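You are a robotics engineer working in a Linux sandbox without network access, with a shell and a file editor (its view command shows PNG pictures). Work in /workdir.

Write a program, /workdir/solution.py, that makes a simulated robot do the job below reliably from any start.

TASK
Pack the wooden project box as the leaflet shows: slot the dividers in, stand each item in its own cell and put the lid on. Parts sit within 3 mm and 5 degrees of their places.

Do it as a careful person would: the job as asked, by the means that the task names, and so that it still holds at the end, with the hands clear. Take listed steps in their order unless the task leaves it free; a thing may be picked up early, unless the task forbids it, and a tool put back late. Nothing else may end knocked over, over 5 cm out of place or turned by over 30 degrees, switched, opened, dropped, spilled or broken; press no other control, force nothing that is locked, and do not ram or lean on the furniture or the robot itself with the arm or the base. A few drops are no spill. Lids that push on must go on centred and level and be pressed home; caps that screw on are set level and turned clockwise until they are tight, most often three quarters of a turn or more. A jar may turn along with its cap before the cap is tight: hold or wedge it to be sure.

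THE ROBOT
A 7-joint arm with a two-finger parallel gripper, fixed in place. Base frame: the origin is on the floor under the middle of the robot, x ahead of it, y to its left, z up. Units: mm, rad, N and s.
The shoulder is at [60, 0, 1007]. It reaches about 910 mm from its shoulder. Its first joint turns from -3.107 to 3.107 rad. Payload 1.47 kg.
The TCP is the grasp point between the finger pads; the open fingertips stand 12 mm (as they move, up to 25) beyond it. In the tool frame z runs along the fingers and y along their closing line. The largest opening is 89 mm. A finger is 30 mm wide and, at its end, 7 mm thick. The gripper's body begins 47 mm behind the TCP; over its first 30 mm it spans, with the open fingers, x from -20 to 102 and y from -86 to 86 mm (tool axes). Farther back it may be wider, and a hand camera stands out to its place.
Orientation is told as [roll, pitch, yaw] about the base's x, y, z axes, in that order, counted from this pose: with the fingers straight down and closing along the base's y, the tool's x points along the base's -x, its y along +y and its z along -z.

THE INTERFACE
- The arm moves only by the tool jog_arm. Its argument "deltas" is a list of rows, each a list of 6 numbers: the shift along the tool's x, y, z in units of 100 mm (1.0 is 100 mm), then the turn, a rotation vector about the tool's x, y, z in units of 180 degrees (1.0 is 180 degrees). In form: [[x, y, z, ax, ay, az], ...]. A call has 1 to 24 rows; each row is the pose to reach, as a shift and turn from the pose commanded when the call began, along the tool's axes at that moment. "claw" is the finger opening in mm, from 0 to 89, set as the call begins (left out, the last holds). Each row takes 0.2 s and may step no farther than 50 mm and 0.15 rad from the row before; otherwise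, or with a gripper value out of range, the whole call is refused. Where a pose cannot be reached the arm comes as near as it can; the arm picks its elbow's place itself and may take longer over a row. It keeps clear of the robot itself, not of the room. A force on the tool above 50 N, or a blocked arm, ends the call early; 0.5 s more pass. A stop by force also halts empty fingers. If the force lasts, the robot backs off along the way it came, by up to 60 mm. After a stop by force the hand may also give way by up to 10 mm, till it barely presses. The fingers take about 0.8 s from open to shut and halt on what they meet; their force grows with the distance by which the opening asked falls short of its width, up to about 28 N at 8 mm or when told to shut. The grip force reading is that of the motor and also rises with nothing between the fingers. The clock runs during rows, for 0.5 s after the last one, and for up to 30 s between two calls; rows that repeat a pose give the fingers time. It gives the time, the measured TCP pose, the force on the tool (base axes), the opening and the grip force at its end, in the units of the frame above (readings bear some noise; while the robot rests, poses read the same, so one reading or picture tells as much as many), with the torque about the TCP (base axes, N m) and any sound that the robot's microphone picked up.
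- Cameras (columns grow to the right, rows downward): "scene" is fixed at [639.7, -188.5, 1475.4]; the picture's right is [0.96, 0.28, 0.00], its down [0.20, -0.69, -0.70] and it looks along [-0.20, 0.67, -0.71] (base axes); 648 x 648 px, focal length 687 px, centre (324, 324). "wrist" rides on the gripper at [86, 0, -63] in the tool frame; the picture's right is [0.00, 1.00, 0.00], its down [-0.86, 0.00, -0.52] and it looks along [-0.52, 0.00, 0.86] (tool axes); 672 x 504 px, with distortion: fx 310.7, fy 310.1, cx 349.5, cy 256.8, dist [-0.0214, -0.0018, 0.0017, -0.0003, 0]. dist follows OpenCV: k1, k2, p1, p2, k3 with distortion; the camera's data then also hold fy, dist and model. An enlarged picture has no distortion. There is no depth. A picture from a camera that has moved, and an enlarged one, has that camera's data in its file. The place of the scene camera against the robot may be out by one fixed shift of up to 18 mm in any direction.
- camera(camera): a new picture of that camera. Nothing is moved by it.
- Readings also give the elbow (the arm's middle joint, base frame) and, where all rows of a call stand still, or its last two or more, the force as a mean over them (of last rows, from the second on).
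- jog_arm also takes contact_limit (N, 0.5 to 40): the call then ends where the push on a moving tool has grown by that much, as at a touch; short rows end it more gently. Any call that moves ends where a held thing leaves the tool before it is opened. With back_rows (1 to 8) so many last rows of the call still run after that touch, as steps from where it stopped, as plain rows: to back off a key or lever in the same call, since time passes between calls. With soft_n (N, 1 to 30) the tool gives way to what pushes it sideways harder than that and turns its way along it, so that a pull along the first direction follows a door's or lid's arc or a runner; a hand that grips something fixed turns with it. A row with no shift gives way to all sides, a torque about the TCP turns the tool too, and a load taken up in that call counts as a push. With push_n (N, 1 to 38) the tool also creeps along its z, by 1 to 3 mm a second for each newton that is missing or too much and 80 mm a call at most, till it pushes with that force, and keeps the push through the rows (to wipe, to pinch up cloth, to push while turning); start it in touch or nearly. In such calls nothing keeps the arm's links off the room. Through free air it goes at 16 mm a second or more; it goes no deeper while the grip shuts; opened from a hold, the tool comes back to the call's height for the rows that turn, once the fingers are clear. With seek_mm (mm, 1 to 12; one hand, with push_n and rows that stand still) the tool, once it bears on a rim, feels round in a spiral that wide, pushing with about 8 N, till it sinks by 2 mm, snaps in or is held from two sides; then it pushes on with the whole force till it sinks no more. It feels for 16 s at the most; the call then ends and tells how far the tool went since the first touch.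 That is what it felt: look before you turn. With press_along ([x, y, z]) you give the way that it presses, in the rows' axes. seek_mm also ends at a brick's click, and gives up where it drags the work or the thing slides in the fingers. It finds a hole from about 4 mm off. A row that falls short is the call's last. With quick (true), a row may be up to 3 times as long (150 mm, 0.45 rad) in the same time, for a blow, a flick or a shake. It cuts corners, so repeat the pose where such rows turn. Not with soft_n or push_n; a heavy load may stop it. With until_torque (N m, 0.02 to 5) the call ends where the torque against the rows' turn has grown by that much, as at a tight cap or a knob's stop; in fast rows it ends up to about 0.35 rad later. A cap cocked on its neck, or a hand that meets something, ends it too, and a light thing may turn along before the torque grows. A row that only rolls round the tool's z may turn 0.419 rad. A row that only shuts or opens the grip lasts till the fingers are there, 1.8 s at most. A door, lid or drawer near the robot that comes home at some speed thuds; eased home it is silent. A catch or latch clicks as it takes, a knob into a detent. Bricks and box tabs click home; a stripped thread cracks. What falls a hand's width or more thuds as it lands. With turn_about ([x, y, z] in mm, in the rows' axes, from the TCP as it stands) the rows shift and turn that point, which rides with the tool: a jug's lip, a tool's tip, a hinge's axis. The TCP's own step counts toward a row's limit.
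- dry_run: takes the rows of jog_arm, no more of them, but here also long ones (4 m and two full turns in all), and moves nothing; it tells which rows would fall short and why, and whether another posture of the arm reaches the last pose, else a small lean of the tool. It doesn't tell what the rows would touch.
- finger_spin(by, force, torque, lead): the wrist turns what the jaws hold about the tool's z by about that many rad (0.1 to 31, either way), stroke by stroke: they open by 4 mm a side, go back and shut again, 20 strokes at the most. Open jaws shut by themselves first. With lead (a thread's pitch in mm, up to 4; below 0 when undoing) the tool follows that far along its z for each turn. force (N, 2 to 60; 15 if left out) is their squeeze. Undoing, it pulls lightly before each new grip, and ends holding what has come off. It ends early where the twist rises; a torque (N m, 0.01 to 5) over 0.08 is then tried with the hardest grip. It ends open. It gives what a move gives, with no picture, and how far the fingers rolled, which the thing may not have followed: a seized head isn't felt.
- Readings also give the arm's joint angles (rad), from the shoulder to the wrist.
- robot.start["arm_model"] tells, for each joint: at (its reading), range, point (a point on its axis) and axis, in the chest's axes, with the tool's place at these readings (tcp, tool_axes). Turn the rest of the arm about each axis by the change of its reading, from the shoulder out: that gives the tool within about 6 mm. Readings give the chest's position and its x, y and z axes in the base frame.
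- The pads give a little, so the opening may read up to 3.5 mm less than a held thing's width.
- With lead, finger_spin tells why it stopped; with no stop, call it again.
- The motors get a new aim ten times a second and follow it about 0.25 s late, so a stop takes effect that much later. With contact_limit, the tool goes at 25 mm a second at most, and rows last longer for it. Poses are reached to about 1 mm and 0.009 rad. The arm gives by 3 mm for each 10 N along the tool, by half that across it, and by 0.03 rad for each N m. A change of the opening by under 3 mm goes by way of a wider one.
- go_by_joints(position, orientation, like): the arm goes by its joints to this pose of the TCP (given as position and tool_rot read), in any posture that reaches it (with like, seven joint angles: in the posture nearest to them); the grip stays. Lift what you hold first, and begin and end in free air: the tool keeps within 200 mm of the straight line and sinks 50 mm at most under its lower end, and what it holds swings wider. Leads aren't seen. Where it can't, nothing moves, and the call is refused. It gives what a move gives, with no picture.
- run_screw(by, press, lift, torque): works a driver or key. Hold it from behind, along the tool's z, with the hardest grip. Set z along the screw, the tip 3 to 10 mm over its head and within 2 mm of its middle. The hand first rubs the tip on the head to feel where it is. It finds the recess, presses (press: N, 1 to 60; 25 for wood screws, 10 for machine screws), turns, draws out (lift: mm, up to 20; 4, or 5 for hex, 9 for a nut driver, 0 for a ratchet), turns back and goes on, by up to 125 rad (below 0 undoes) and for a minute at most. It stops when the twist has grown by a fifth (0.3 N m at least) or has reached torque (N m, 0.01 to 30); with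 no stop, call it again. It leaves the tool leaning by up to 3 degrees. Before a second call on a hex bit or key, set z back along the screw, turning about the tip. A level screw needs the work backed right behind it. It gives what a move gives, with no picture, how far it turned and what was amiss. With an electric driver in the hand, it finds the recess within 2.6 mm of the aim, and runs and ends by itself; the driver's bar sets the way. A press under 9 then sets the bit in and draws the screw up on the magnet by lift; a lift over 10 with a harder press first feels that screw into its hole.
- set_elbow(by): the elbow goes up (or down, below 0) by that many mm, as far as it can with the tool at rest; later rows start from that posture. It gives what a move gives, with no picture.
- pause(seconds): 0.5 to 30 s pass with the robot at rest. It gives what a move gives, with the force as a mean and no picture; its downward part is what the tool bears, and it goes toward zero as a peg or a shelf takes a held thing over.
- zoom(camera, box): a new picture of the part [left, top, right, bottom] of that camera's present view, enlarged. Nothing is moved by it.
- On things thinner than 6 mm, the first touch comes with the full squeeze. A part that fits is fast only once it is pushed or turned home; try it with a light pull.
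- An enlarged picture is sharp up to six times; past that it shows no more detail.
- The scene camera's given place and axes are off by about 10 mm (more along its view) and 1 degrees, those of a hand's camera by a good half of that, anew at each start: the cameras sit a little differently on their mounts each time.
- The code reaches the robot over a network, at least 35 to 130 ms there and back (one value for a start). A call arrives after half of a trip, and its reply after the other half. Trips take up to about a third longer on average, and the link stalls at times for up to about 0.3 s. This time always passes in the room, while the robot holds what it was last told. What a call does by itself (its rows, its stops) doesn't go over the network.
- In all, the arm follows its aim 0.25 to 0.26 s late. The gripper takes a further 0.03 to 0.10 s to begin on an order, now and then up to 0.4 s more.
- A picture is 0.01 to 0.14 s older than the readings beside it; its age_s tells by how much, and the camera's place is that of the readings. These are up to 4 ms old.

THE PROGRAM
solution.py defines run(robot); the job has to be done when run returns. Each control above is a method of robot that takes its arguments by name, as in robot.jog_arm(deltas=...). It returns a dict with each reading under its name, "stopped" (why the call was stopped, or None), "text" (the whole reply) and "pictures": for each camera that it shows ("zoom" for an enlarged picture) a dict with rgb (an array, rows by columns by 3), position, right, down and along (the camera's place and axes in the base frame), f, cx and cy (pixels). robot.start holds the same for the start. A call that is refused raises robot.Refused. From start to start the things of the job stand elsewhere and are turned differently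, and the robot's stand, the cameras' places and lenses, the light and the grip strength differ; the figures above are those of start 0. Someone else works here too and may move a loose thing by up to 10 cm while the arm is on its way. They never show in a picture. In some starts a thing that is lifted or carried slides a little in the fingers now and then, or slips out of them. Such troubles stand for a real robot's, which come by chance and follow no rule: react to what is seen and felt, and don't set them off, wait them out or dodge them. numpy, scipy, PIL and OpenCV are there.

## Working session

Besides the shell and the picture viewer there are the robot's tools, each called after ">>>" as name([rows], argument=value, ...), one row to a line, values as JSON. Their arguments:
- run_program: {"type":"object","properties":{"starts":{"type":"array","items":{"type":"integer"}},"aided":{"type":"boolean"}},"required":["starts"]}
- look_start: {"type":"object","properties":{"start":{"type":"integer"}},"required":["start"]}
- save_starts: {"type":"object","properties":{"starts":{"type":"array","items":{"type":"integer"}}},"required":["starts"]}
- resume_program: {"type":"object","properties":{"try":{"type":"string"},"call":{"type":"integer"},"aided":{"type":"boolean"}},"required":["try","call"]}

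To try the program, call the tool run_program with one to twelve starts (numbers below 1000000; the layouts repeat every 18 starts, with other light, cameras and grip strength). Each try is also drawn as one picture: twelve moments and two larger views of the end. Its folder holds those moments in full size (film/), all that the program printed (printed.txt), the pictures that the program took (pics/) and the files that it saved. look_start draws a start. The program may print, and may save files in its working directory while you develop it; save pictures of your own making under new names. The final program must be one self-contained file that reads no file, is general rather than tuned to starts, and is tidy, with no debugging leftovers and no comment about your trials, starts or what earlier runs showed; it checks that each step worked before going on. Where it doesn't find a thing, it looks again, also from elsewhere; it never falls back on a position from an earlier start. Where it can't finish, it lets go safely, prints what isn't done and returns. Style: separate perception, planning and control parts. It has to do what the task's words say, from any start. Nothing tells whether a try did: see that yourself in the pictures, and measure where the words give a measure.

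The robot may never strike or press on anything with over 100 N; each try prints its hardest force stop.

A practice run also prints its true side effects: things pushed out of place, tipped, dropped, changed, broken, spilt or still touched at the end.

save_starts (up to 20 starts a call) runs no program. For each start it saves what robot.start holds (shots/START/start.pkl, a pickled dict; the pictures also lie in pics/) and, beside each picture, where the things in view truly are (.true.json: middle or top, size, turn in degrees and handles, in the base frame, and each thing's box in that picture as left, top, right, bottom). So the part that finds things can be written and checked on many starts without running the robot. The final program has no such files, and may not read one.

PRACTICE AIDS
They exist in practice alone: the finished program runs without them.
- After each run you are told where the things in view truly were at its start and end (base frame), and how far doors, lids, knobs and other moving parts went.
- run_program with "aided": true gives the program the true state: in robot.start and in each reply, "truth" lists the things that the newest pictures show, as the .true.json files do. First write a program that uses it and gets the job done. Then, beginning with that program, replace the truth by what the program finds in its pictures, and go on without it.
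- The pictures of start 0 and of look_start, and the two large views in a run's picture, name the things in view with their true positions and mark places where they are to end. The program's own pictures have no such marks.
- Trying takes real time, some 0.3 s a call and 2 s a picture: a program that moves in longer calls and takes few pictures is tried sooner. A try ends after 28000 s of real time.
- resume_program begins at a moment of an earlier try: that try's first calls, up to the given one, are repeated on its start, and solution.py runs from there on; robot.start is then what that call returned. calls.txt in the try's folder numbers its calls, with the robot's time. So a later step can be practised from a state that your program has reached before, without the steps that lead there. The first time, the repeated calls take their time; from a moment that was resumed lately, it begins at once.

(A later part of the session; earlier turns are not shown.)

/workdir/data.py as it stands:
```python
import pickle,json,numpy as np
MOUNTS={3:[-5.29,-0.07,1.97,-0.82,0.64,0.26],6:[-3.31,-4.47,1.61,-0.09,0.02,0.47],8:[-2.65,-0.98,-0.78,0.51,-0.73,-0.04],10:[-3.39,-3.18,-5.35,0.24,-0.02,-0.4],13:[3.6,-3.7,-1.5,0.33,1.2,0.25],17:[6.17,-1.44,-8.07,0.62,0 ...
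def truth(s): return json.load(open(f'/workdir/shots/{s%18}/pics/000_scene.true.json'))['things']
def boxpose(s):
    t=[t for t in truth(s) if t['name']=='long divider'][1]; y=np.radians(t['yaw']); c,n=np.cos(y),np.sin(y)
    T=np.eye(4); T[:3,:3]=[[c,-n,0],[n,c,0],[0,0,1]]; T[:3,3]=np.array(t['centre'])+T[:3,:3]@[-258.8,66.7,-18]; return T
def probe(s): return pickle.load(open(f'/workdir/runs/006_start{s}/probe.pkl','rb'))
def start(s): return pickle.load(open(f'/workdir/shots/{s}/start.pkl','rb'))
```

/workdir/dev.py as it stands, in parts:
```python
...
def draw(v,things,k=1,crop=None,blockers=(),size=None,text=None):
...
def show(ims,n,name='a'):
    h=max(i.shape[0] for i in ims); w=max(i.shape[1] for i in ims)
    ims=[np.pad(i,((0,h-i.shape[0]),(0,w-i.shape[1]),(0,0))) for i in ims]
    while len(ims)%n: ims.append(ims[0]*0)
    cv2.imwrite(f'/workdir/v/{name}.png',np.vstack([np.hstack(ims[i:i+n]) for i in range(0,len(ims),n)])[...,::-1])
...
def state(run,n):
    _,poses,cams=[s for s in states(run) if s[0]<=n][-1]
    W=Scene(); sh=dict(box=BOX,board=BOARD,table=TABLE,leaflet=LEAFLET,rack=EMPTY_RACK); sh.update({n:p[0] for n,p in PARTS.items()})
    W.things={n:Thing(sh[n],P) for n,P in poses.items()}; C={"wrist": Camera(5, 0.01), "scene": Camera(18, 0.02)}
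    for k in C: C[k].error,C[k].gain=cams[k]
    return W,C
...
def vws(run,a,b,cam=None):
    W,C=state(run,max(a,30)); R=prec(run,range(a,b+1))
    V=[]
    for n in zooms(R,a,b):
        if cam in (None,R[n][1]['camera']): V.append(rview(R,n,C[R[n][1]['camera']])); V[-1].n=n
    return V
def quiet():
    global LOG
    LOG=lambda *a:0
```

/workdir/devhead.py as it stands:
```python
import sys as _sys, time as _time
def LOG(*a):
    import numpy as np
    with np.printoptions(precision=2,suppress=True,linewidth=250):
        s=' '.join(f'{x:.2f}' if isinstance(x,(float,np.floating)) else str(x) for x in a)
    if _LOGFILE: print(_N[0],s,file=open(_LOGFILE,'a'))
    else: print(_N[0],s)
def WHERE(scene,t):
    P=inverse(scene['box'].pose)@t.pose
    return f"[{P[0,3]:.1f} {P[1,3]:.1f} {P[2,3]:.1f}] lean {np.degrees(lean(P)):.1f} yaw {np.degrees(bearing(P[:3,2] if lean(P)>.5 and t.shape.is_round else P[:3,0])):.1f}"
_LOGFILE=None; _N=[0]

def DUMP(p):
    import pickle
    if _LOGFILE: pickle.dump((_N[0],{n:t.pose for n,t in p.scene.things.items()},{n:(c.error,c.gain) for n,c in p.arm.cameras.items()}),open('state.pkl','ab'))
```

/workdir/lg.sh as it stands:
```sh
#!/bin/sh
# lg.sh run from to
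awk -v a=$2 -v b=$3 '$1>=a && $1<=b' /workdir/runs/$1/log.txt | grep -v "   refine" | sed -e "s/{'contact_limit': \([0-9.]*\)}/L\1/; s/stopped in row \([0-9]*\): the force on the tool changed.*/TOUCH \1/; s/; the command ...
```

```bash
cd /workdir && cat src/30_plan.py
```

```text
# ----------------------------------------------------------------------------------------
# Planning: reach, clearance, routes, viewpoints and grasps
# ----------------------------------------------------------------------------------------

TOOL_AT_REST = np.diag([-1.0, 1.0, -1.0])
CAMERA_ON_TOOL = frame((86, 0, -63), [[0, -0.8557, -0.5175], [1, 0, 0], [0, -0.5175, 0.8557]])
HOVER = 85.0
SCOOP_OPENING, SCOOP_LIFT = 38.0, 16.0


def fingers_down(heading):
    """The tool's rotation with the fingers down and the camera's side toward the heading."""
    return turn((heading + np.pi) * EZ) @ TOOL_AT_REST


def tilt_and_heading(pose):
    tilt = turn_between(-EZ, pose[:3, 2])
    return turn_vector(tilt), bearing(tilt.T @ pose[:3, 0])


def way_out(pose):
    """The steepest way along which the fingers can leave what lies between them."""
    return unit(EZ - pose[2, 1] * pose[:3, 1])


class Kinematics:
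    """The arm with its elbow up, from the robot's own model."""

    def __init__(self, start):
        model, chest = start["arm_model"], np.array(start["chest position"])
        self.at, self.limits = np.array(model["at"]), np.array(model["range"])
        self.axes, self.points = unit(np.array(model["axis"])), model["point"] + chest
        self.tcp, self.tool = model["tcp"] + chest, np.array(model["tool_axes"]).T
        self.shoulder = self.points[1]

    def azimuth(self, point):
        return bearing(point - self.shoulder)

    def twist(self, pose):
        """How far the camera's side is turned from facing outward."""
        return wrap(tilt_and_heading(pose)[1] - self.azimuth(pose[:3, 3]))

    def forward(self, joints):
        """Positions, rotations and Jacobians of the tool for rows of joint angles."""
        rotation, shift = np.tile(np.eye(3), (len(joints), 1, 1)), 0.0
        axes, points = [], []
        for axis, point, angle in zip(self.axes, self.points, (joints - self.at).T):
            axes.append(rotation @ axis)
            points.append(rotation @ point + shift)
            rotation = rotation @ Rotation.from_rotvec(np.outer(angle, axis)).as_matrix()
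            shift = points[-1] - rotation @ point
        tcp = rotation @ self.tcp + shift
        jacobian = np.concatenate([np.cross(axes, tcp - points), 250 * np.array(axes)], -1)
        return tcp, rotation @ self.tool, jacobian.transpose(1, 2, 0)

    def solve(self, poses):
        """Joint angles for the poses, and which of them are within easy reach."""
        poses = np.array(poses)
        joints = np.array([(self.azimuth(pose[:3, 3]), 0.3, 0, 1.5, 0, 1.2, -self.twist(pose))
                           for pose in poses])
        for _ in range(16):
            tcp, rotation, jacobian = self.forward(joints)
            error = np.c_[poses[:, :3, 3] - tcp,
                          250 * turn_vector(poses[:, :3, :3] @ rotation.transpose(0, 2, 1))]
            jacobian[:, :, 2] = 0
            across = jacobian.transpose(0, 2, 1)
            step = np.linalg.solve(across @ jacobian + 50 * np.eye(7), across @ error[..., None])
            joints += step[..., 0] / np.maximum(1, abs(step).max(1) / 0.4)
        inside = ((joints > self.limits[:, 0] + 0.2) & (joints < self.limits[:, 1] - 0.2)).all(1)
        supple = (joints[:, 3] > 0.6) & (abs(joints[:, 4]) < 1.7) & (joints[:, 5] > 0.25)
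        return joints, inside & supple & (abs(error).max(1) < 1)


@dataclasses.dataclass
class Grip:
    """A way to hold a shape: the tool's pose in the shape's frame and the width held.

    With scoop, the tool begins at that pose instead and tips the thing up into the grip.
    """

    tool: np.ndarray
    width: float
    cost: float
    scoop: np.ndarray = None

    @property
    def approach(self):
        return self.tool if self.scoop is None else self.scoop


@dataclasses.dataclass
class Stance:
    """The tool's pose at a thing, and how far the fingers may open there."""

    tool: np.ndarray
    opening: float
    cost: float


@dataclasses.dataclass
class Transfer:
    """How a part gets from where it is to another place."""

    name: str
    grip: Grip
    pick: Stance
    place: Stance

    @property
    def cost(self):
        return self.grip.cost + self.pick.cost + self.place.cost

    @property
    def target(self):
        return self.place.tool @ inverse(self.grip.tool)


@dataclasses.dataclass
class Drag:
    """How the shut fingertips, pressing on a part, pull it to where there is more room."""

    name: str
    tool: np.ndarray
    shift: np.ndarray


@functools.lru_cache(maxsize=None)
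def round_grips(shape):
    """Grips across a round shape, pitched about the closing line, or by its ends; the best first.

    The fingertips keep off shoulders, by which they would drag the thing as they open.
    """
    heights, length = np.arange(shape.z[0] + 0.5, shape.height), shape.height - shape.z[0]
    grips = [Grip(frame(shape.middle, turn(roll * EX) @ fingers_down(0))
                  @ frame((depth - fingertip(length)) * EZ), length, 3 - depth / 10)
             for roll in (QUARTER, -QUARTER) for depth in (9, 4)]
    for pitch, sink, depth in itertools.product(np.radians(range(-180, 180, 10)),
                                                (4, 8, 12, 18, 27, 36, 45), (9, 4)):
        rotation = turn(pitch * EY) @ fingers_down(0)
        tool = frame((shape.height - sink) * EZ - (25 - depth) * rotation[:, 2], rotation)
        x, _, z = to_local(tool, np.outer(heights, EZ)).T
        touched, near = (shape.radius_at(heights[(abs(x) < 15) & (z > -15) & (z < tips)])
                         for tips in (24.5, 28))
        contact = (touched > near.max(initial=0) - 0.4).sum()
        if contact >= 4 and (depth == 9 or abs(np.sin(pitch)) > 0.6):
            cost = 0.5 * abs(pitch) + 0.06 * max(0, 18 - contact) + 0.12 * (9 - depth) + sink / 500
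            grips.append(Grip(tool, 2 * touched.max(), cost))
    return sorted(grips, key=lambda grip: grip.cost)


def edge_grips():
    """Grips on a divider's top edge: direct ones, then ones that scoop up a flat divider."""
    tool = frame((DIVIDER_HEIGHT - 21 + fingertip(3)) * EZ, fingers_down(0))
    grips = [Grip(shifted(tool, (x, 0, up)), 2 * DIVIDER_HALF, abs(x) / 40 + up / 10)
             for x in (0, 20, -20, 40, -40, 60, -60) for up in (0, 9)]
    for side in (1, -1):
        scoop = (frame(DIVIDER_HEIGHT * EZ, turn(-side * np.pi / 4 * EX))
                 @ frame((0, side * (SCOOP_OPENING / 2 - 5.5), 0), fingers_down(0)))
        grips.append(Grip(tool, 2 * DIVIDER_HALF, 3, scoop))
    return grips


def flat_grips(shape):
    """Grips across a divider's height from either face, the tips about level with the other."""
    grips = [Grip(frame((x, side * (fingertip(DIVIDER_HEIGHT) - depth), DIVIDER_HEIGHT / 2),
                        turn(-side * QUARTER * EX) @ fingers_down(0)),
                  DIVIDER_HEIGHT, abs(x) / 40 + (4 - depth) / 10)
             for x in range(-100, 101, 20) if abs(x) < shape.high[0]
             for depth in (4, 0.8) for side in (1, -1)]
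    return sorted(grips, key=lambda grip: grip.cost)


def knob_grips():
    return [Grip(frame(rotation=turn(spin * EZ)) @ grip.tool, grip.width, grip.cost)
            for grip in round_grips(LID.knob) if grip.tool[2, 2] < -0.6
            and to_world(grip.tool, hand_shape(23).skin)[:, 2].min() > LID.plate[1][2] + 1
            for spin in np.radians(range(0, 180, 15))]


def spins_of(shape):
    """The turns about its own up under which a shape stays the same."""
    return [frame(rotation=turn(angle * EZ))
            for angle in np.radians(range(0, 360, 10 if shape.is_round else 180))]


class Planner:
    def __init__(self, kinematics, scene):
        self.arm, self.scene = kinematics, scene
        self.failed_tools = []

    def outward(self, point):
        return level(self.arm.azimuth(point))

    def rest_pose(self, azimuth):
        return frame(self.arm.shoulder + 450 * level(azimuth) + 80 * EZ, fingers_down(azimuth))

    def swing(self, start, end):
        """The change of heading between two poses that keeps the camera from facing the robot."""
        return (wrap(self.arm.azimuth(end[:3, 3]) - self.arm.azimuth(start[:3, 3]))
                + self.arm.twist(end) - self.arm.twist(start))

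    def extent(self, start, end):
        """The length and the turn of the way between two poses."""
        tilt = np.linalg.norm(tilt_and_heading(end)[0] - tilt_and_heading(start)[0])
        return gap(start, end)[0], abs(self.swing(start, end)) + tilt

    def between(self, start, end, shares):
        """Poses at these shares of the straight way between two."""
        (tilt0, heading0), (tilt1, _) = tilt_and_heading(start), tilt_and_heading(end)
        swing = self.swing(start, end)
        return [frame(start[:3, 3] + share * (end[:3, 3] - start[:3, 3]),
                      turn(tilt0 + share * (tilt1 - tilt0)) @ fingers_down(heading0 + share * swing))
                for share in shares]

    def route(self, start, end, points, obstacles):
        """Waypoints that keep the points, which ride on the tool, clear of the obstacles."""
        def room(pose):
            return clearance(to_world(pose, points), obstacles)

        def raised(pose, height):
            lift = max(0, height - pose[2, 3])
            ways = [shifted(pose, lift * (EZ - pull * self.outward(pose[:3, 3])))
                    for pull in (0, 0.2, 0.4, 0.7)]
            return ways[self.arm.solve(ways)[1].argmax()]

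        wanted, routes = min(20, room(start) - 1, room(end) - 1), []
        for height in min(start[2, 3], end[2, 3]) + np.array([0, 25, 50, 90, 140, 200, 280]):
            stops = [start, raised(start, height), raised(end, height), end]
            poses = [start]
            for a, b in zip(stops, stops[1:]):
                count = int(np.ceil(gap(a, b)[0] / 20 + gap(a, b)[1] / 0.2))
                poses += self.between(a, b, np.linspace(0, 1, count + 1)[1:])
            least = min(map(room, poses))
            routes.append((least, stops[1:]))
            if least >= wanted:
                break
        least, stops = best(routes, 1)[0]
        if least < min(wanted, 4):
            raise Trouble("no clear way for the hand")
        return stops

    def viewpoint(self, target, distance, heading, slant=ANY):
        """A tool pose whose camera looks down at the target, from toward the slant if it can."""
        poses = []
        for more, back in sorted(itertools.product((0, 40, 80, 140), np.arange(0, 1.3, 0.15)),
                                 key=lambda change: change[0] / 100 + change[1]):
            toward = unit(EZ + slant - back * self.outward(target))
            rotation = fingers_down(heading)
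            rotation = turn_between(rotation @ CAMERA_ON_TOOL[:3, 2], -toward) @ rotation
            poses.append(frame(target + (distance + more) * toward
                               - rotation @ CAMERA_ON_TOOL[:3, 3], rotation))
        hand = hand_shape(89, True).skin
        for pose in itertools.compress(poses, self.arm.solve(poses)[1]):
            if clearance(to_world(pose, hand), self.scene.others()) > 22:
                return pose
        return None

    def awkwardness(self, tool, coming_from):
        """The cost of a tool pose that leans, twists the wrist or has failed before."""
        swing = 0 if coming_from is None else self.swing(coming_from, tool)
        return (1.5 * np.arccos(min(1, -tool[2, 2])) ** 2 + 4 * tool[2, 1] ** 2
                + 0.08 * self.arm.twist(tool) ** 2 + 0.04 * swing ** 2
                + sum(abs((tool - other) * (20, 20, 20, 1)).max() < 7 for other in self.failed_tools))

    def stance(self, tools, width, spares, obstacles, least, limit=np.inf, coming_from=None):
        """The best of the tool poses that is in reach and has room, if it costs under limit."""
        tools = [tool for tool in tools if tool[2, 2] < -0.3 and abs(tool[2, 1]) < 0.78]
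        costs = [self.awkwardness(tool, coming_from) for tool in tools]
        if min(costs, default=np.inf) >= limit:
            return None
        reached = self.arm.solve(tools + [shifted(tool, HOVER * EZ) for tool in tools])[1]
        reached = reached.reshape(2, -1).all(0)
        chosen = None
        for i, spare in itertools.product(np.argsort(costs), spares):
            cost = costs[i] + 0.03 * (spares[0] - spare)
            if not reached[i] or cost >= limit:
                continue
            hand = to_world(tools[i], hand_shape(round(width + spare), True).skin)
            room = clearance(hand, obstacles, 8)
            if room > least:
                rest = [to_world(tools[i], hand_shape(round(width)).skin)]
                rest += [hand + step * way_out(tools[i]) for step in (12, 30, 60)]
                room = clearance(np.vstack(rest), obstacles, room)
            cost += 0.015 * (8 - room) ** 2
            if room > least and cost < limit:
                chosen, limit = Stance(tools[i], width + spare, cost), cost
        return chosen

    def pick_stance(self, name, grip, limit=np.inf):
        thing, obstacles = self.scene[name], self.scene.others(name)
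        tools = [thing.pose @ spin @ grip.approach for spin in spins_of(thing.shape)]
        if grip.scoop is not None:
            return self.stance(tools if abs(thing.pose[2, 1]) > 0.98 else [], grip.width,
                               (SCOOP_OPENING - grip.width,), obstacles, 1, limit)
        if self.scene.in_box(thing.middle) or grip.width == DIVIDER_HEIGHT:
            return self.stance(tools, grip.width, (12, 7, 4), obstacles, -0.5, limit)
        return self.stance(tools, grip.width, (18, 11, 6), obstacles, 1, limit)

    def place_stance(self, name, grip, pick, target, limit=np.inf):
        tools = [target @ spin @ grip.tool for spin in spins_of(PARTS[name][0])]
        return self.stance(tools, grip.width, (10, 6, 3), self.scene.others(name),
                           -0.5 if self.scene.in_box(target[:3, 3]) else 2.5, limit, pick.tool)

    def transfer(self, name, grips, targets, good_enough=0):
        """The best way to carry a part to one of the targets."""
        chosen, limit = None, np.inf
        for grip in grips if targets else ():
            pick = self.pick_stance(name, grip, limit - grip.cost)
            for target in targets if pick else ():
                place = self.place_stance(name, grip, pick, target, limit - grip.cost - pick.cost)
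                if place:
                    chosen = Transfer(name, grip, pick, place)
                    limit = chosen.cost
            if limit < max(good_enough, grip.cost):
                break
        return chosen

    def leads_on(self, name, pose, grips, targets):
        """Whether a part, once it is at this pose, could be carried on to one of the targets."""
        scene = Scene()
        scene.things = {**self.scene.things, name: Thing(PARTS[name][0], pose)}
        return Planner(self.arm, scene).transfer(name, grips, targets, np.inf) is not None

    def free_spots(self, name, count=5):
        """Places on the board within easy reach, the roomiest first."""
        board = self.scene["board"]
        grid = lattice(*(np.arange(-half, half, 12) for half in BOARD_HALF), [BOARD_THICKNESS])
        spots = to_world(board.pose, grid)
        room = np.min([thing.distance(spots + 8 * EZ)
                       for thing in self.scene.others(name, "board", "table")]
                      + [(BOARD_HALF - abs(grid[:, :2])).min(1)], axis=0)
        reach = np.linalg.norm((spots - self.arm.shoulder)[:, :2], axis=1)
        merit = np.minimum(room, 90) - 0.5 * np.maximum(abs(reach - 530) - 100, 0) - reach / 100
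        merit[room < 32] = -np.inf
        chosen = []
        while len(chosen) < count and merit.max() > 0:
            chosen.append(spots[merit.argmax()])
            merit[np.linalg.norm(spots - chosen[-1], axis=1) < 50] = -np.inf
        return chosen

    def item_moves(self, name):
        """Into its cell, else upright to a free spot, else laid there so that it can be stood up."""
        shape = PARTS[name][0]
        grips, spots = round_grips(shape), self.free_spots(name)
        standing = [frame(spot) for spot in spots]
        yield self.transfer(name, [grip for grip in grips if grip.tool[2, 2] < -0.97],
                            [self.scene.place_of(name)])
        yield self.transfer(name, grips, standing)
        laid = [centred(shape, spot + rise(shape, rotation) * EZ, rotation).pose for spot in spots[:3]
                for rotation in yawed(lying(shape), self.arm.azimuth(spot) + np.arange(2, 7) * np.pi / 4)]
        slanted = [grip for grip in grips if -0.8 < grip.tool[2, 2] < -0.3]
        yield self.transfer(name, grips, [pose for pose in laid
                                          if self.leads_on(name, pose, slanted, standing)])

    def across_rim(self, name):
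        """The poses of a divider laid flat across the box's rim, its top toward the middle."""
        return [self.scene["box"].pose
                @ centred(PARTS[name][0], np.array([-side * 14, 0, BOX_RIM + DIVIDER_HALF]),
                          turn(side * QUARTER * EY) @ turn(QUARTER * EZ)).pose for side in (1, -1)]

    def divider_moves(self, name):
        """Into its grooves, else flat across the box's rim, from where it can be scooped up."""
        shape, place, laid = PARTS[name][0], self.scene.place_of(name), self.across_rim(name)
        yield self.transfer(name, edge_grips(), [place])
        yield self.transfer(name, flat_grips(shape), [
            pose for pose in laid if self.leads_on(name, pose, edge_grips(), [place])])

    def clearing_moves(self, name):
        """Takes the items next to a part out of the hand's way."""
        thing = self.scene[name]
        distances = {other: thing.distance(self.scene[other].skin).min()
                     for other in ITEMS if other != name and other in self.scene.things}
        for other in sorted(distances, key=distances.get):
            if distances[other] < 45:
                yield self.transfer(other, round_grips(PARTS[other][0]),
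                                    [frame(spot) for spot in self.free_spots(other)
                                     if thing.distance(spot) > 90])

    def drags(self, name):
        """Ways to pull a part into the open: to where it can be gripped, else to more room."""
        thing, others = self.scene[name], self.scene.others(name, "board", "table")
        skin, board = thinned(thing.skin, 300), self.scene["board"].pose
        least, shifts = min(0, clearance(skin, others)) - 0.7, []
        for direction in map(level, np.radians(range(0, 360, 15)) + bearing(thing.pose[:, 0])):
            for length in range(5, 121, 5):
                room = clearance(skin + length * direction, others, 60)
                x, y, _ = to_local(board, thing.middle + length * direction)
                if room < least or abs(x) > BOARD_HALF[0] - 40 or abs(y) > BOARD_HALF[1] - 40:
                    break
                if length in (30, 50, 80, 120):
                    shifts.append((room - length / 10, length * direction))
        shifts = [shift for _, shift in best(shifts, 24)]
        if thing.shape in SLATS:
            flat = self.scene.rested(thing, (EY, -EY))
            yield from (self.drag(name, shift) for shift in shifts if self.leads_on(
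                name, shifted(flat.pose, shift), flat_grips(thing.shape), self.across_rim(name)))
        yield from (self.drag(name, shift) for shift in shifts)

    def drag(self, name, shift):
        """The best place for the fingertips on a part that they are to pull by this shift."""
        thing, obstacles = self.scene[name], self.scene.others(name)
        hand, skin, tools = hand_shape(0, True), thing.skin, []
        offsets = (0, 30, -30, 60, -60) if thing.shape in SLATS else (0,)
        for offset, heading in itertools.product(offsets, np.radians(range(0, 360, 45))):
            tool = frame(thing.middle + offset * thing.pose[:3, 0],
                         fingers_down(heading + bearing(thing.pose[:, 0])))
            under = (abs(to_local(tool, skin)[:, :2]) < (15, 7)).all(1)
            tool[2, 3] = skin[under, 2].max(initial=thing.middle[2]) + fingertip(0)
            swept = [to_world(tool, hand.skin[::3]) + share * shift for share in (0.3, 0.6, 1)]
            if under.any() and clearance(np.vstack(swept), obstacles, 2) > 1:
                tools.append(tool)
        stance = self.stance(tools[:8], 0, (0,), obstacles, 1)
        return stance and Drag(name, stance.tool, shift)

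    def next_move(self, name):
        shape = PARTS[name][0]
        if shape is LID:
            moves = [self.transfer(name, knob_grips(), [self.scene.place_of(name)])]
        else:
            moves = self.item_moves(name) if shape.is_round else self.divider_moves(name)
        moves = itertools.chain(moves, self.clearing_moves(name), self.drags(name))
        return next(filter(None, moves), None)

    def way_back(self, move, home):
        """Where to leave a held part that did not go in: on a free spot, or at its home."""
        spots = [frame(spot) for spot in self.free_spots(move.name)
                 if PARTS[move.name][0].is_round and gap(frame(spot), move.target)[0] > 40]
        for target in spots + [home]:
            place = self.place_stance(move.name, move.grip, move.place, target)
            if place:
                return dataclasses.replace(move, place=place)
        return dataclasses.replace(move, place=move.pick)
```

```bash
cd /workdir && sh lg.sh 013_start4 258 275 | cut -c1-170; sh lg.sh 013_start4 300 313 | cut -c1-170; cat > e.py <<'E'
from dev import *
quiet()
run='013_start4'
W,C=state(run,258)
V=vws(run,264,272)+vws(run,303,312)
print([v.n for v in V])
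show([draw(v,[W['box']],k=0.7,text=str(v.n)) for v in V],4)
E
python3 e.py
```

```text
258 confirm short divider 2 2 0.75 [31.9 -7.1 51.1] lean 92.1 yaw 82.8
258 move short divider 2 w 36.00 tilt 16.37 0.00 cost 0.13 to [32.0 0.0 71.7] lean 90.0 yaw 90.0
259 jog 524.30 14 [415.8 328.5 904.8] err [0.2 -0.2 0.4] [3. -0. -2.] F [-0.5 0.4 -0.3] [-0.01, -0.04, -0.03] w 48.10 0.10 
260 jog 525.90 5 [416.9 328.2 854.5] err [0.2 0.9 0.1] [3. -0. -2.] F [0. 0.3 -0.8] [-0.05, -0.03, 0.01] w 48.10 0.10 
261 jog 528.10 8 L5 [417.8 326.4 819.4] err [0.3 0.1 -0.] [3. -0. -4.] F [-0.1 -0.5 -0.3] [-0.02, -0.01, -0.04] w 48.10 0.10 
262 jog 529.10 2 L2.5 [417.7 326.5 817.5] err [0.2 0.2 0.1] [3. -0. -4.] F [-0.2 1.1 -0.3] [-0.03, -0.02, -0.01] w 48.10 0.00 
263 jog 530.70 3 [417.8 326.4 817.7] err [0.3 0.1 0.3] [3. -0. -4.] F [0.05 0.02 0.03] [-0.01, 0.02, 0.0] w 35.90 28.00 
263 grip short divider 2 35.90 36.00
264 jog 532.50 6 [416.8 326.8 903.1] err [-0.7 0.5 0.7] [5. -2. -4.] F [-0.2 0.1 -0.5] [-0.01, 0.01, 0.02] w 35.90 28.00 
265 jog 534.70 8 [418.1 325.8 924.8] err [0.6 -0.5 -0.1] [-2. -2. -2.] F [0. 0.2 -0.2] [-0.02, -0.01, 0.0] w 35.90 27.60 
266 watch [-1.1 -2.8 0.0] lean 0.0 yaw 0.4 0.92
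267 jog 537.50 10 [355.1 352.7 972.8] err [0.2 0.2 0.2] [-0. 2. 0.] F [0.6 0.3 -0.1] [0.0, -0.01, -0.01] w 35.90 27.70 
269 jog 540.30 10 [311.7 240.2 1090.2] err [-0.3 -0.3 -0.1] [0. -2. -0.] F [0.4 -0.1 -0.7] [-0.02, -0.01, 0.01] w 35.90 27.30 
271 jog 543.10 10 [459.6 259.1 1106.1] err [0.2 -0.3 0.6] [2. -2. -4.] F [0.7 -0.4 0.] [0.03, 0.02, -0.04] w 35.90 28.00 
272 box again [-0.1 0.6 0.0] lean 0.0 yaw -0.1 [404.37 334.68 749.4] 0.38
272 TROUBLE short divider 2 the box was not found again
273 jog 549.30 24 L3 [459.1 260.6 999.1] err [-0.3 1.2 0.4] [2. -2. -4.] F [-0.4 -0.6 0.] [0.0, 0.04, 0.03] w 35.90 27.70 
274 jog 554.70 24 L3 [459.4 260.2 892.5] err [-0. 0.8 0.6] [2. -2. -0.] F [0.1 0.6 1.] [0.0, 0.0, -0.01] w 35.90 28.30 
275 jog 556.40 24 L3 [459.6 260.8 877.8] err [0.2 1.4 0.1] [1. 0. -0.] F [-0.8 0.2 0.] [0.01, 0.01, 0.01] w 35.90 27.50 TOUCH 5
300 jog 603.70 8 L5 [491.8 319.4 840.8] err [-0.2 0.4 0.2] [4. 2. 3.] F [0.1 0.6 -0.2] [-0.01, -0.03, -0.01] w 43.30 0.10 
301 jog 604.70 2 L2.5 [491.8 319.1 838.5] err [-0.2 0.1 -0.1] [1. 2. 4.] F [-0.2 -0.5 -1.4] [0.0, 0.02, 0.02] w 43.30 0.00 
302 jog 606.10 3 [491.9 319.1 838.8] err [-0.1 0.1 0.2] [1. 2. 4.] F [-0.01 -0.2 0.16] [-0.04, 0.03, 0.02] w 36.20 27.90 
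302 grip short divider 2 36.20 36.00
303 jog 607.90 6 [493.3 318.5 922.5] err [1.3 -0.5 -1.1] [2. 0. 4.] F [-0.5 -0.7 0.] [-0.01, -0.03, -0.01] w 36.20 28.00 
304 jog 610.10 8 [455.8 367.2 926.9] err [0.4 0. -1.] [2. -2. 4.] F [0.2 0.4 -0.1] [0.02, -0.02, 0.04] w 36.20 28.00 
305 watch [0.3 -1.3 0.0] lean 0.0 yaw -0.8 0.86
306 jog 612.90 10 [351.4 351.9 972.8] err [-0.5 1. 0.2] [1. 0. 2.] F [-0.3 -0.6 0.2] [-0.01, -0.02, 0.0] w 36.20 27.90 
308 jog 616.10 10 [310.1 237.6 1091.9] err [0. 0. 0.] [0. 0. 0.] F [0. 0.5 0.1] [0.01, -0.01, 0.02] w 0.00 22.50 stopped in row 10: the held thing left the tool
309 jog 619.20 12 [385.7 309.7 1087.5] err [-0.6 -0.3 0.6] [3. -4. -0.] F [0.2 0.2 -0.3] [-0.02, -0.02, 0.04] w 0.00 22.30 
310 posture
311 jog 623.70 10 [421.4 278.4 970.9] err [-0.5 0.1 -0.5] [-2. -1. -4.] F [0.3 0.3 -1.] [0.01, 0.0, 0.02] w 88.80 0.00 
312 box again [-1.0 -0.2 0.0] lean 0.0 yaw 0.0 [403.12 333.21 749.4] 0.73
312 cpu 66.43
[266, 268, 270, 272, 305, 307, 312]
```

View /workdir/v/a.png

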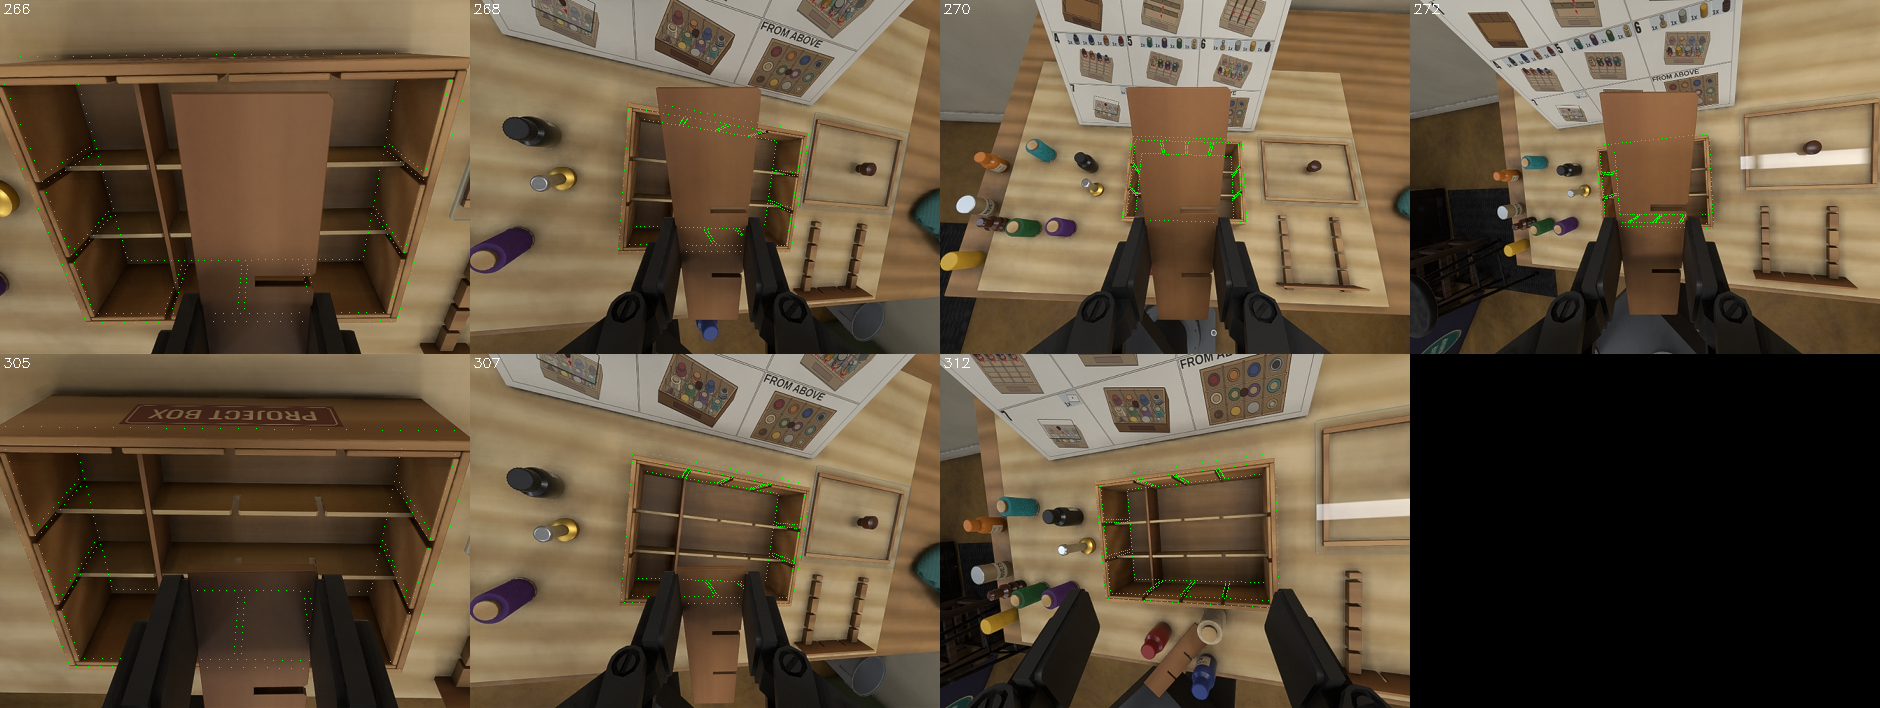

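```bash
cd /workdir && cat src/10_shapes.py
```

```text
# ----------------------------------------------------------------------------------------
# Shapes. Each has its origin in the middle of its foot. It tells its distance from points,
# what it hides, and the edges and painted patches that it shows to an eye.
# ----------------------------------------------------------------------------------------

ANY = np.zeros(3)
SIDES = (EX, -EX, EY, -EY)


def line(start, end, bright=ANY, facing=ANY, step=4.0):
    """Points of a straight edge: place, tangent, brighter side, side it is seen from."""
    start, end = np.asarray(start, float), np.asarray(end, float)
    count = max(2, round(np.linalg.norm(end - start) / step))
    points = start + np.outer((np.arange(count) + 0.5) / count, end - start)
    return np.c_[points, np.tile(np.r_[unit(end - start), bright, facing], (count, 1))]


def rectangle(half, z, outward=0, step=4.0):
    """The edges of a level rectangle; outward is 1 or -1 if the outer or inner side is brighter."""
    half = np.r_[half, 0]
    return [line((n - np.cross(EZ, n)) * half + z * EZ, (n + np.cross(EZ, n)) * half + z * EZ,
                 outward * n, step=step) for n in SIDES]


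def beside(outward):
    """The side from which an upright face is seen at more than a grazing angle."""
    return outward - 0.12 * EZ


def ridge(start, end, outward, step=6.0):
    """A top edge. Where the side under it shows, the top is the brighter of the two."""
    return [line(start, end, -outward, beside(outward), step),
            line(start, end, ANY, -beside(outward), step)]


def patch(points, facing):
    """Painted points: place, side they are seen from."""
    return np.c_[points, np.tile(facing, (len(points), 1))]


def block_skin(low, high, step):
    """Points spread over the faces of a block."""
    points = lattice(*(np.linspace(a, b, int(np.ceil(abs(b - a) / step)) + 1)
                       for a, b in zip(low, high)))
    return points[(np.isclose(points, low) | np.isclose(points, high)).any(1)]


class Blocks:
    """A shape made of axis-parallel blocks, each given by two opposite corners."""

    is_round, seam = False, None

    def __init__(self, blocks, lines=(), paints=()):
        self.blocks = np.sort(np.array(blocks, float), axis=1)
        self.lines = np.vstack([np.zeros((0, 12)), *lines])
        self.paints = dict(paints)
        self.low, self.high = self.blocks[:, 0].min(0), self.blocks[:, 1].max(0)
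        self.middle = (self.low + self.high) / 2
        self.radius = np.linalg.norm(self.high - self.middle)

    def skin(self):
        return np.vstack([block_skin(low, high, max(3, 0.43 * min(high - low)))
                          for low, high in self.blocks])

    def distance(self, points):
        return np.min([block_distance(points, *block) for block in self.blocks], axis=0)

    def hides(self, eye, points, margin=-0.3):
        return np.any([block_hides(eye, points, low - margin, high + margin)
                       for low, high in self.blocks], axis=0)

    def shown(self, eye, rows):
        points, facing = rows[:, :3], rows[:, -3:]
        faced = ~facing.any(1) | ((unit(eye - points) * facing).sum(1) > 0)
        return rows[faced & ~self.hides(eye, points)]

    def edges(self, eye):
        return self.shown(eye, self.lines)[:, :9]

    def patches(self, eye, up):
        return {paint: self.shown(eye, rows)[:, :3] for paint, rows in self.paints.items()}


class Round:
    """A turned shape. Its profile lists radius, height and the paint from there upward.

    A mirror shows its paint only where it faces up. A seam is the height of a fine line that
    tells the top from the foot.
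    """

    is_round = True
    STEPS = 40

    def __init__(self, *profile, seam=None, mirror=False):
        corners, paints = [(0, profile[0][1])], [None]
        for a, b in zip(profile, profile[1:] + ((0, profile[-1][1]),)):
            count = int(np.ceil(np.hypot(b[0] - a[0], b[1] - a[1]) / 3))
            corners += list(np.linspace(a[:2], b[:2], count, endpoint=False))
            paints += [a[2]] * count
        self.r, self.z = np.array(corners + [(0, profile[-1][1])], float).T
        self.paints, self.seam, self.mirror = np.array(paints), seam, mirror
        self.height, self.girth = self.z[-1], self.r.max()
        self.middle = EZ * (self.z[0] + self.height) / 2
        self.radius = np.hypot(self.girth, self.height - self.middle[2])
        angles = np.arange(self.STEPS) * 2 * np.pi / self.STEPS
        self.out = np.stack([np.cos(angles), np.sin(angles), 0 * angles], -1)
        self.rings = self.r[:, None, None] * self.out + self.z[:, None, None] * EZ
        self.faces = (self.rings[1:] + self.rings[:-1]) / 2
        self.slope = unit(np.c_[np.diff(self.r), np.diff(self.z)])
        self.normals = self.slope[:, 1, None, None] * self.out - self.slope[:, 0, None, None] * EZ
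        self.skin = self.rings[self.r > 0.4 * self.girth, ::2].reshape(-1, 3)

    def radius_at(self, z):
        return np.interp(z, self.z, self.r)

    def distance(self, points):
        z = points[..., 2]
        beside = (np.hypot(points[..., 0], points[..., 1])
                  - self.radius_at(np.clip(z, self.z[0] + 0.01, self.height - 0.01)))
        beyond = np.maximum(self.z[0] - z, z - self.height)
        return np.where((beside > 0) & (beyond > 0), np.hypot(beside, beyond),
                        np.maximum(beside, beyond))

    def hides(self, eye, points, margin=-0.3):
        along = np.arange(1.0, 2 * self.radius, 2.0)[:, None, None]
        toward = unit(eye - points)
        skip = np.maximum(((self.middle - points) * toward).sum(1) - self.radius, 0)
        return (self.distance(points + toward * (skip[:, None] + along)) < margin).any(0)

    def edges(self, eye):
        """The outline: ring arcs where the surface turns away, and the flanks between them."""
        faced = ((eye - self.faces) * self.normals).sum(-1) > 0
        ring, step = np.nonzero(faced[1:] != faced[:-1])
        a, b = self.slope[ring], self.slope[ring + 1]
        convex = a[:, 0] * b[:, 1] > a[:, 1] * b[:, 0]
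        rows = [np.c_[self.rings[ring + 1, step], np.cross(EZ, self.out[step])][convex]]
        r, z = self.faces[:, 0, 0], self.faces[:, 0, 2]
        dr, dz = self.slope.T
        cosine = (r * dz + (eye[2] - z) * dr) / (dz * np.hypot(eye[0], eye[1]) + 1e-9)
        for side in (1, -1):
            angle = bearing(eye) + side * np.arccos(np.clip(cosine, -1, 1))
            x, y = np.cos(angle), np.sin(angle)
            rows.append(np.c_[r * x, r * y, z, dr * x, dr * y, dz][abs(cosine) < 1])
        rows = np.vstack(rows)
        rows = rows[~self.hides(eye, rows[:, :3])]
        return np.c_[rows, np.zeros((len(rows), 3))]

    def patches(self, eye, up):
        faced = (unit(eye - self.faces) * self.normals).sum(-1) > 0.25
        faced[:, 1::2] = False
        if self.mirror:
            faced &= self.normals @ up > 0.7
        faced &= (self.paints.astype(bool) & (self.faces[:, 0, 0] > 3))[:, None]
        points, paints = self.faces[faced], self.paints[np.nonzero(faced)[0]]
        seen = ~self.hides(eye, points)
        return {paint: points[seen & (paints == paint)] for paint in sorted(set(paints))}


BOARD_HALF, BOARD_THICKNESS = np.array([399.0, 280.0]), 9.0
BOX_INNER, BOX_OUTER = np.array([104.0, 75.1, 0]), np.array([112.3, 83.35, 0])
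BOX_FLOOR, BOX_RIM = 5.0, 70.2
GROOVES_X, GROOVES_Y, GROOVE_HALF = (-52.0, 0.0, 52.0), (25.0, -25.0), 2.38
CELLS_X, CELLS_Y = (-78.0, -26.0, 26.0, 78.0), (50.0, 0.0, -50.0)
DIVIDER_HEIGHT, DIVIDER_HALF, NOTCH_HALF = 36.0, 1.5, 2.2
RACK_PITCH, RACK_RAIL = 31.0, 55.0
LID_PLATE, LID_FRAME = np.array([112.5, 83.5]), np.array([102.5, 73.5])
LID_BAR, LID_LIP = 6.0, 5.0
LEAFLET_LEAN = np.radians(30)


def box_shape():
    blocks = [(-BOX_OUTER, BOX_OUTER + BOX_FLOOR * EZ)]
    lines = rectangle(BOX_OUTER[:2], BOX_RIM, step=8)
    for n in SIDES:
        t = np.cross(EZ, n)
        blocks.append((n * BOX_INNER - t * BOX_OUTER, (n + t) * BOX_OUTER + BOX_RIM * EZ))
        for z, bright in ((BOX_RIM, n), (BOX_FLOOR, -n)):
            lines.append(line((n - t) * BOX_INNER + z * EZ, (n + t) * BOX_INNER + z * EZ,
                              bright, beside(-n), 6))
        for groove, side in itertools.product(GROOVES_Y if n[0] else GROOVES_X, (1, -1)):
            foot = n * BOX_INNER + t * (groove + side * GROOVE_HALF)
            lines.append(line(foot + 10 * EZ, foot + (BOX_RIM - 2) * EZ, side * t, beside(-n), 6))
    return Blocks(blocks, lines)


class Slat(Blocks):
    """A divider whose notches open at the height of mouth. A face that is turned up is lit."""

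    def __init__(self, length, paint, notches, mouth):
        x, y, z = length / 2, DIVIDER_HALF, DIVIDER_HEIGHT
        outline, cuts, faces = [], [], []
        for side in (1, -1):
            face, facing = side * y, beside(side * EY)
            outline += ridge((-x, face, z), (x, face, z), side * EY)
            outline.append(line((-x, face, 0), (x, face, 0), ANY, side * EY - 0.6 * EZ, 6))
            outline.append(line((side * x, -y, z), (side * x, y, z)))
            outline += [line((end, face, 2), (end, face, z - 1), ANY, facing, 2) for end in (x, -x)]
            for at in np.add(notches, side * NOTCH_HALF):
                cuts.append(line((at, face, z / 2), (at, face, mouth), ANY, side * EY - EZ, 3))
                cuts.append(line((at, -y, mouth), (at, y, mouth), side * EX, (mouth - 1) * EZ, 1))
            spots = lattice(np.linspace(8 - x, x - 8, 10), [face], [z - 12, z - 4])
            faces.append(patch(spots, facing))
        super().__init__([((-x, -y, 0), (x, y, z))], outline + cuts, {paint: np.vstack(faces)})
        self.notches = Blocks(self.blocks, cuts)

    def patches(self, eye, up):
        light = "lit " if np.sign(eye[1]) * up[1] > 0.5 else ""
        return {light + paint: spots for paint, spots in super().patches(eye, up).items()}


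def rack_shape(dividers):
    """The rack with its dividers, which stand side by side from the back to the front."""
    reach = RACK_PITCH * 2.5
    blocks = [((x - 6, -reach, 0), (x + 6, reach, 12)) for x in (RACK_RAIL, -RACK_RAIL)]
    lines, paints = [], {}
    for slot, shape in enumerate(dividers):
        shift = np.r_[rack_slot(slot), np.zeros(9)]
        blocks.append(shape.blocks[0] + shift[:3])
        lines.append(shape.lines + shift)
        for paint, rows in shape.paints.items():
            paints[paint] = np.vstack([paints.get(paint, np.zeros((0, 6))), rows + shift[:6]])
    return Blocks(blocks, lines, paints)


def rack_slot(slot):
    return EY * RACK_PITCH * (2 - slot)


class Lid(Blocks):
    """A clear plate with a wooden frame under it and a knob on top."""

    def __init__(self):
        outer, inner = np.r_[LID_FRAME, 0], np.r_[LID_FRAME - LID_BAR, 0]
        bars, lines, top = [], [], LID_LIP * EZ
        for n in SIDES:
            t = np.cross(EZ, n)
            bars.append((n * inner - t * outer, (n + t) * outer + top))
            lines += ridge((n - t) * outer + top, (n + t) * outer + top, n)
            lines += ridge((n - t) * inner + top, (n + t) * inner + top, -n)
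        super().__init__(bars, lines)
        self.plate = np.r_[-LID_PLATE, LID_LIP], np.r_[LID_PLATE, LID_LIP + 4]
        self.knob = Round((7, 10, "rosewood"), (7, 22, "rosewood"), (11.5, 24, "rosewood"),
                          (11.5, 34.5, "rosewood"), (10, 36, "rosewood"))
        self.radius = np.linalg.norm(LID_PLATE)
        self.skin = np.vstack([self.skin[::4], block_skin(*self.plate, 20)])

    def distance(self, points):
        return np.minimum(block_distance(points, *self.plate), self.knob.distance(points))

    def edges(self, eye):
        return np.vstack([super().edges(eye), self.knob.edges(eye)])

    def patches(self, eye, up):
        return self.knob.patches(eye, up)


def bottle(paint):
    return Round((15.4, 0, None), (16.1, 1.5, paint), (16.1, 8, None), (16.1, 28, paint),
                 (16.1, 37, paint), (11.6, 42, paint), (11.6, 57.8, paint), (10.4, 59, paint))


def spool(paint):
    return Round((17.7, 0, None), (17.7, 3, None), (17, 3.1, paint), (17, 50.3, paint),
                 (10.4, 51, None), (10.4, 55.7, "beech"))


def fingertip(opening):
    """How far the fingertips stand beyond the TCP."""
    return np.sqrt(55 ** 2 - ((opening - 17) / 2) ** 2) - 29.8


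@functools.lru_cache(maxsize=None)
def hand_shape(opening, with_camera=False):
    """Fingers, linkage, body, camera and wrist in the tool frame."""
    y, tip = opening / 2, fingertip(opening)
    finger = [((-15, y, tip - 40), (15, y + 7, tip)),
              ((-8, y + 7, tip - 44), (8, y + 12.5, tip - 6)),
              ((-13, y + 2, tip - 52), (13, y + 24, tip - 42)),
              ((-13, y / 2, tip - 80), (13, 0.8 * y + 51, tip - 52))]
    blocks = [np.array(block) * (1, side, 1) for block in finger for side in (1, -1)]
    blocks += [((-25, -51, -110), (27, 51, -47)), ((-40, -50, -270), (40, 50, -110)),
               ((-56, -25, -112), (-25, 25, -75))]
    if with_camera:
        blocks += [((27, -7, -125), (75, 7, -75)), ((70, -15, -82), (102, 15, -50))]
    return Blocks(blocks)


BOX, LID = box_shape(), Lid()
BOARD = Blocks([(np.r_[-BOARD_HALF, 0], np.r_[BOARD_HALF, BOARD_THICKNESS])],
               rectangle(BOARD_HALF, BOARD_THICKNESS, -1, 10))
TABLE = Blocks([((-2000, -2000, -40), (2000, 2000, 0))])
LEAFLET = Blocks([((-212, 0, 0), (212, 3, 300))],
                 [line((-212, 0, z), (212, 0, z), step=8) for z in (0, 300)]
                 + [line((x, 0, 0), (x, 0, 300), step=8) for x in (-212, 212)],
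                 {"paper": patch(lattice((-207, -72, 66, 207), [0], np.linspace(15, 255, 7)), ANY)})
LONG = Slat(214, "maple", GROOVES_X, DIVIDER_HEIGHT)
SHORT = Slat(156, "walnut", GROOVES_Y, 0)
SLATS = (LONG, SHORT)
RACK, EMPTY_RACK = rack_shape([LONG, LONG, SHORT, SHORT, SHORT]), rack_shape([])
SLICKER = Round(*((r, z, "rosewood") for r, z in (
    (13.4, 0), (14.4, 1), (14.4, 9), (10.5, 13), (14.4, 17), (14.4, 22), (11.5, 25), (14.4, 28),
    (14.4, 35), (8.8, 41), (8.8, 56), (6, 59))))
WAX = Round((15, 0, "yellow"), (16, 1, "yellow"), (16, 53, "yellow"), (14, 55, "yellow"), seam=52.5)
TIN = Round((17, 0, "steel"), (17.9, 1, "steel"), (17.9, 53, "steel"), (17.2, 54, "steel"),
            seam=42, mirror=True)
STAMP = Round((14.7, 0, "brass"), (14.7, 7, "brass"), (7, 12, None), (7, 51, None),
              (8.8, 51, None), (8.8, 56, None), (6.5, 58, "steel"))

# What the leaflet shows: name, shape and place in the box (x right, y back), and the steps.
LONGS = [(f"long divider {i + 1}", LONG, frame((0, y, BOX_FLOOR))) for i, y in enumerate(GROOVES_Y)]
SHORTS = [(f"short divider {i + 1}", SHORT, frame((x, 0, BOX_FLOOR), turn(QUARTER * EZ)))
          for i, x in enumerate(GROOVES_X)]
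BOTTLES = [(f"{paint} bottle", bottle(paint)) for paint in ("red", "orange", "blue", "black")]
SPOOLS = [(f"{paint} spool", spool(paint)) for paint in ("cream", "green", "purple", "teal")]
SUNDRIES = [("edge slicker", SLICKER), ("beeswax stick", WAX), ("rivet tin", TIN),
            ("leather stamp", STAMP)]
ROWS = [[(name, shape, frame((x, y, BOX_FLOOR))) for (name, shape), x in zip(row, CELLS_X)]
        for row, y in zip((BOTTLES, SPOOLS, SUNDRIES), CELLS_Y)]
STEPS = [LONGS, SHORTS, *ROWS, [("lid", LID, frame((0, 0, BOX_RIM - LID_LIP)))]]
PARTS = {name: (shape, place) for step in STEPS for name, shape, place in step}
STEP_OF = {name: number for number, step in enumerate(STEPS) for name, _, _ in step}
ITEMS = [name for row in ROWS for name, _, _ in row]


@dataclasses.dataclass(eq=False)
class Thing:
    """A shape at a pose."""

    shape: object
    pose: np.ndarray

    @property
    def middle(self):
        return to_world(self.pose, self.shape.middle)

    @property
    def stands(self):
        return self.shape.is_round and lean(self.pose) < 0.02

    @property
    def skin(self):
        return to_world(self.pose, self.shape.skin)

    @property
    def flipped(self):
        """The thing with its top and foot exchanged."""
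        return Thing(self.shape, self.pose @ frame(2 * self.shape.middle, turn(np.pi * EX)))

    def distance(self, points):
        return self.shape.distance(to_local(self.pose, points))

    def hides(self, eye, points, margin):
        return self.shape.hides(to_local(self.pose, eye), to_local(self.pose, points), margin)


def centred(shape, middle, rotation):
    return Thing(shape, frame(middle - rotation @ shape.middle, rotation))


def clearance(points, obstacles, enough=30.0):
    """The least distance between the points and the obstacles, up to enough."""
    least, squares = enough, (points * points).sum(1)
    for thing in obstacles:
        middle = thing.middle
        near = squares - points @ (2 * middle) < (thing.shape.radius + least) ** 2 - middle @ middle
        if near.any():
            least = min(least, thing.distance(points[near]).min())
    return least
```

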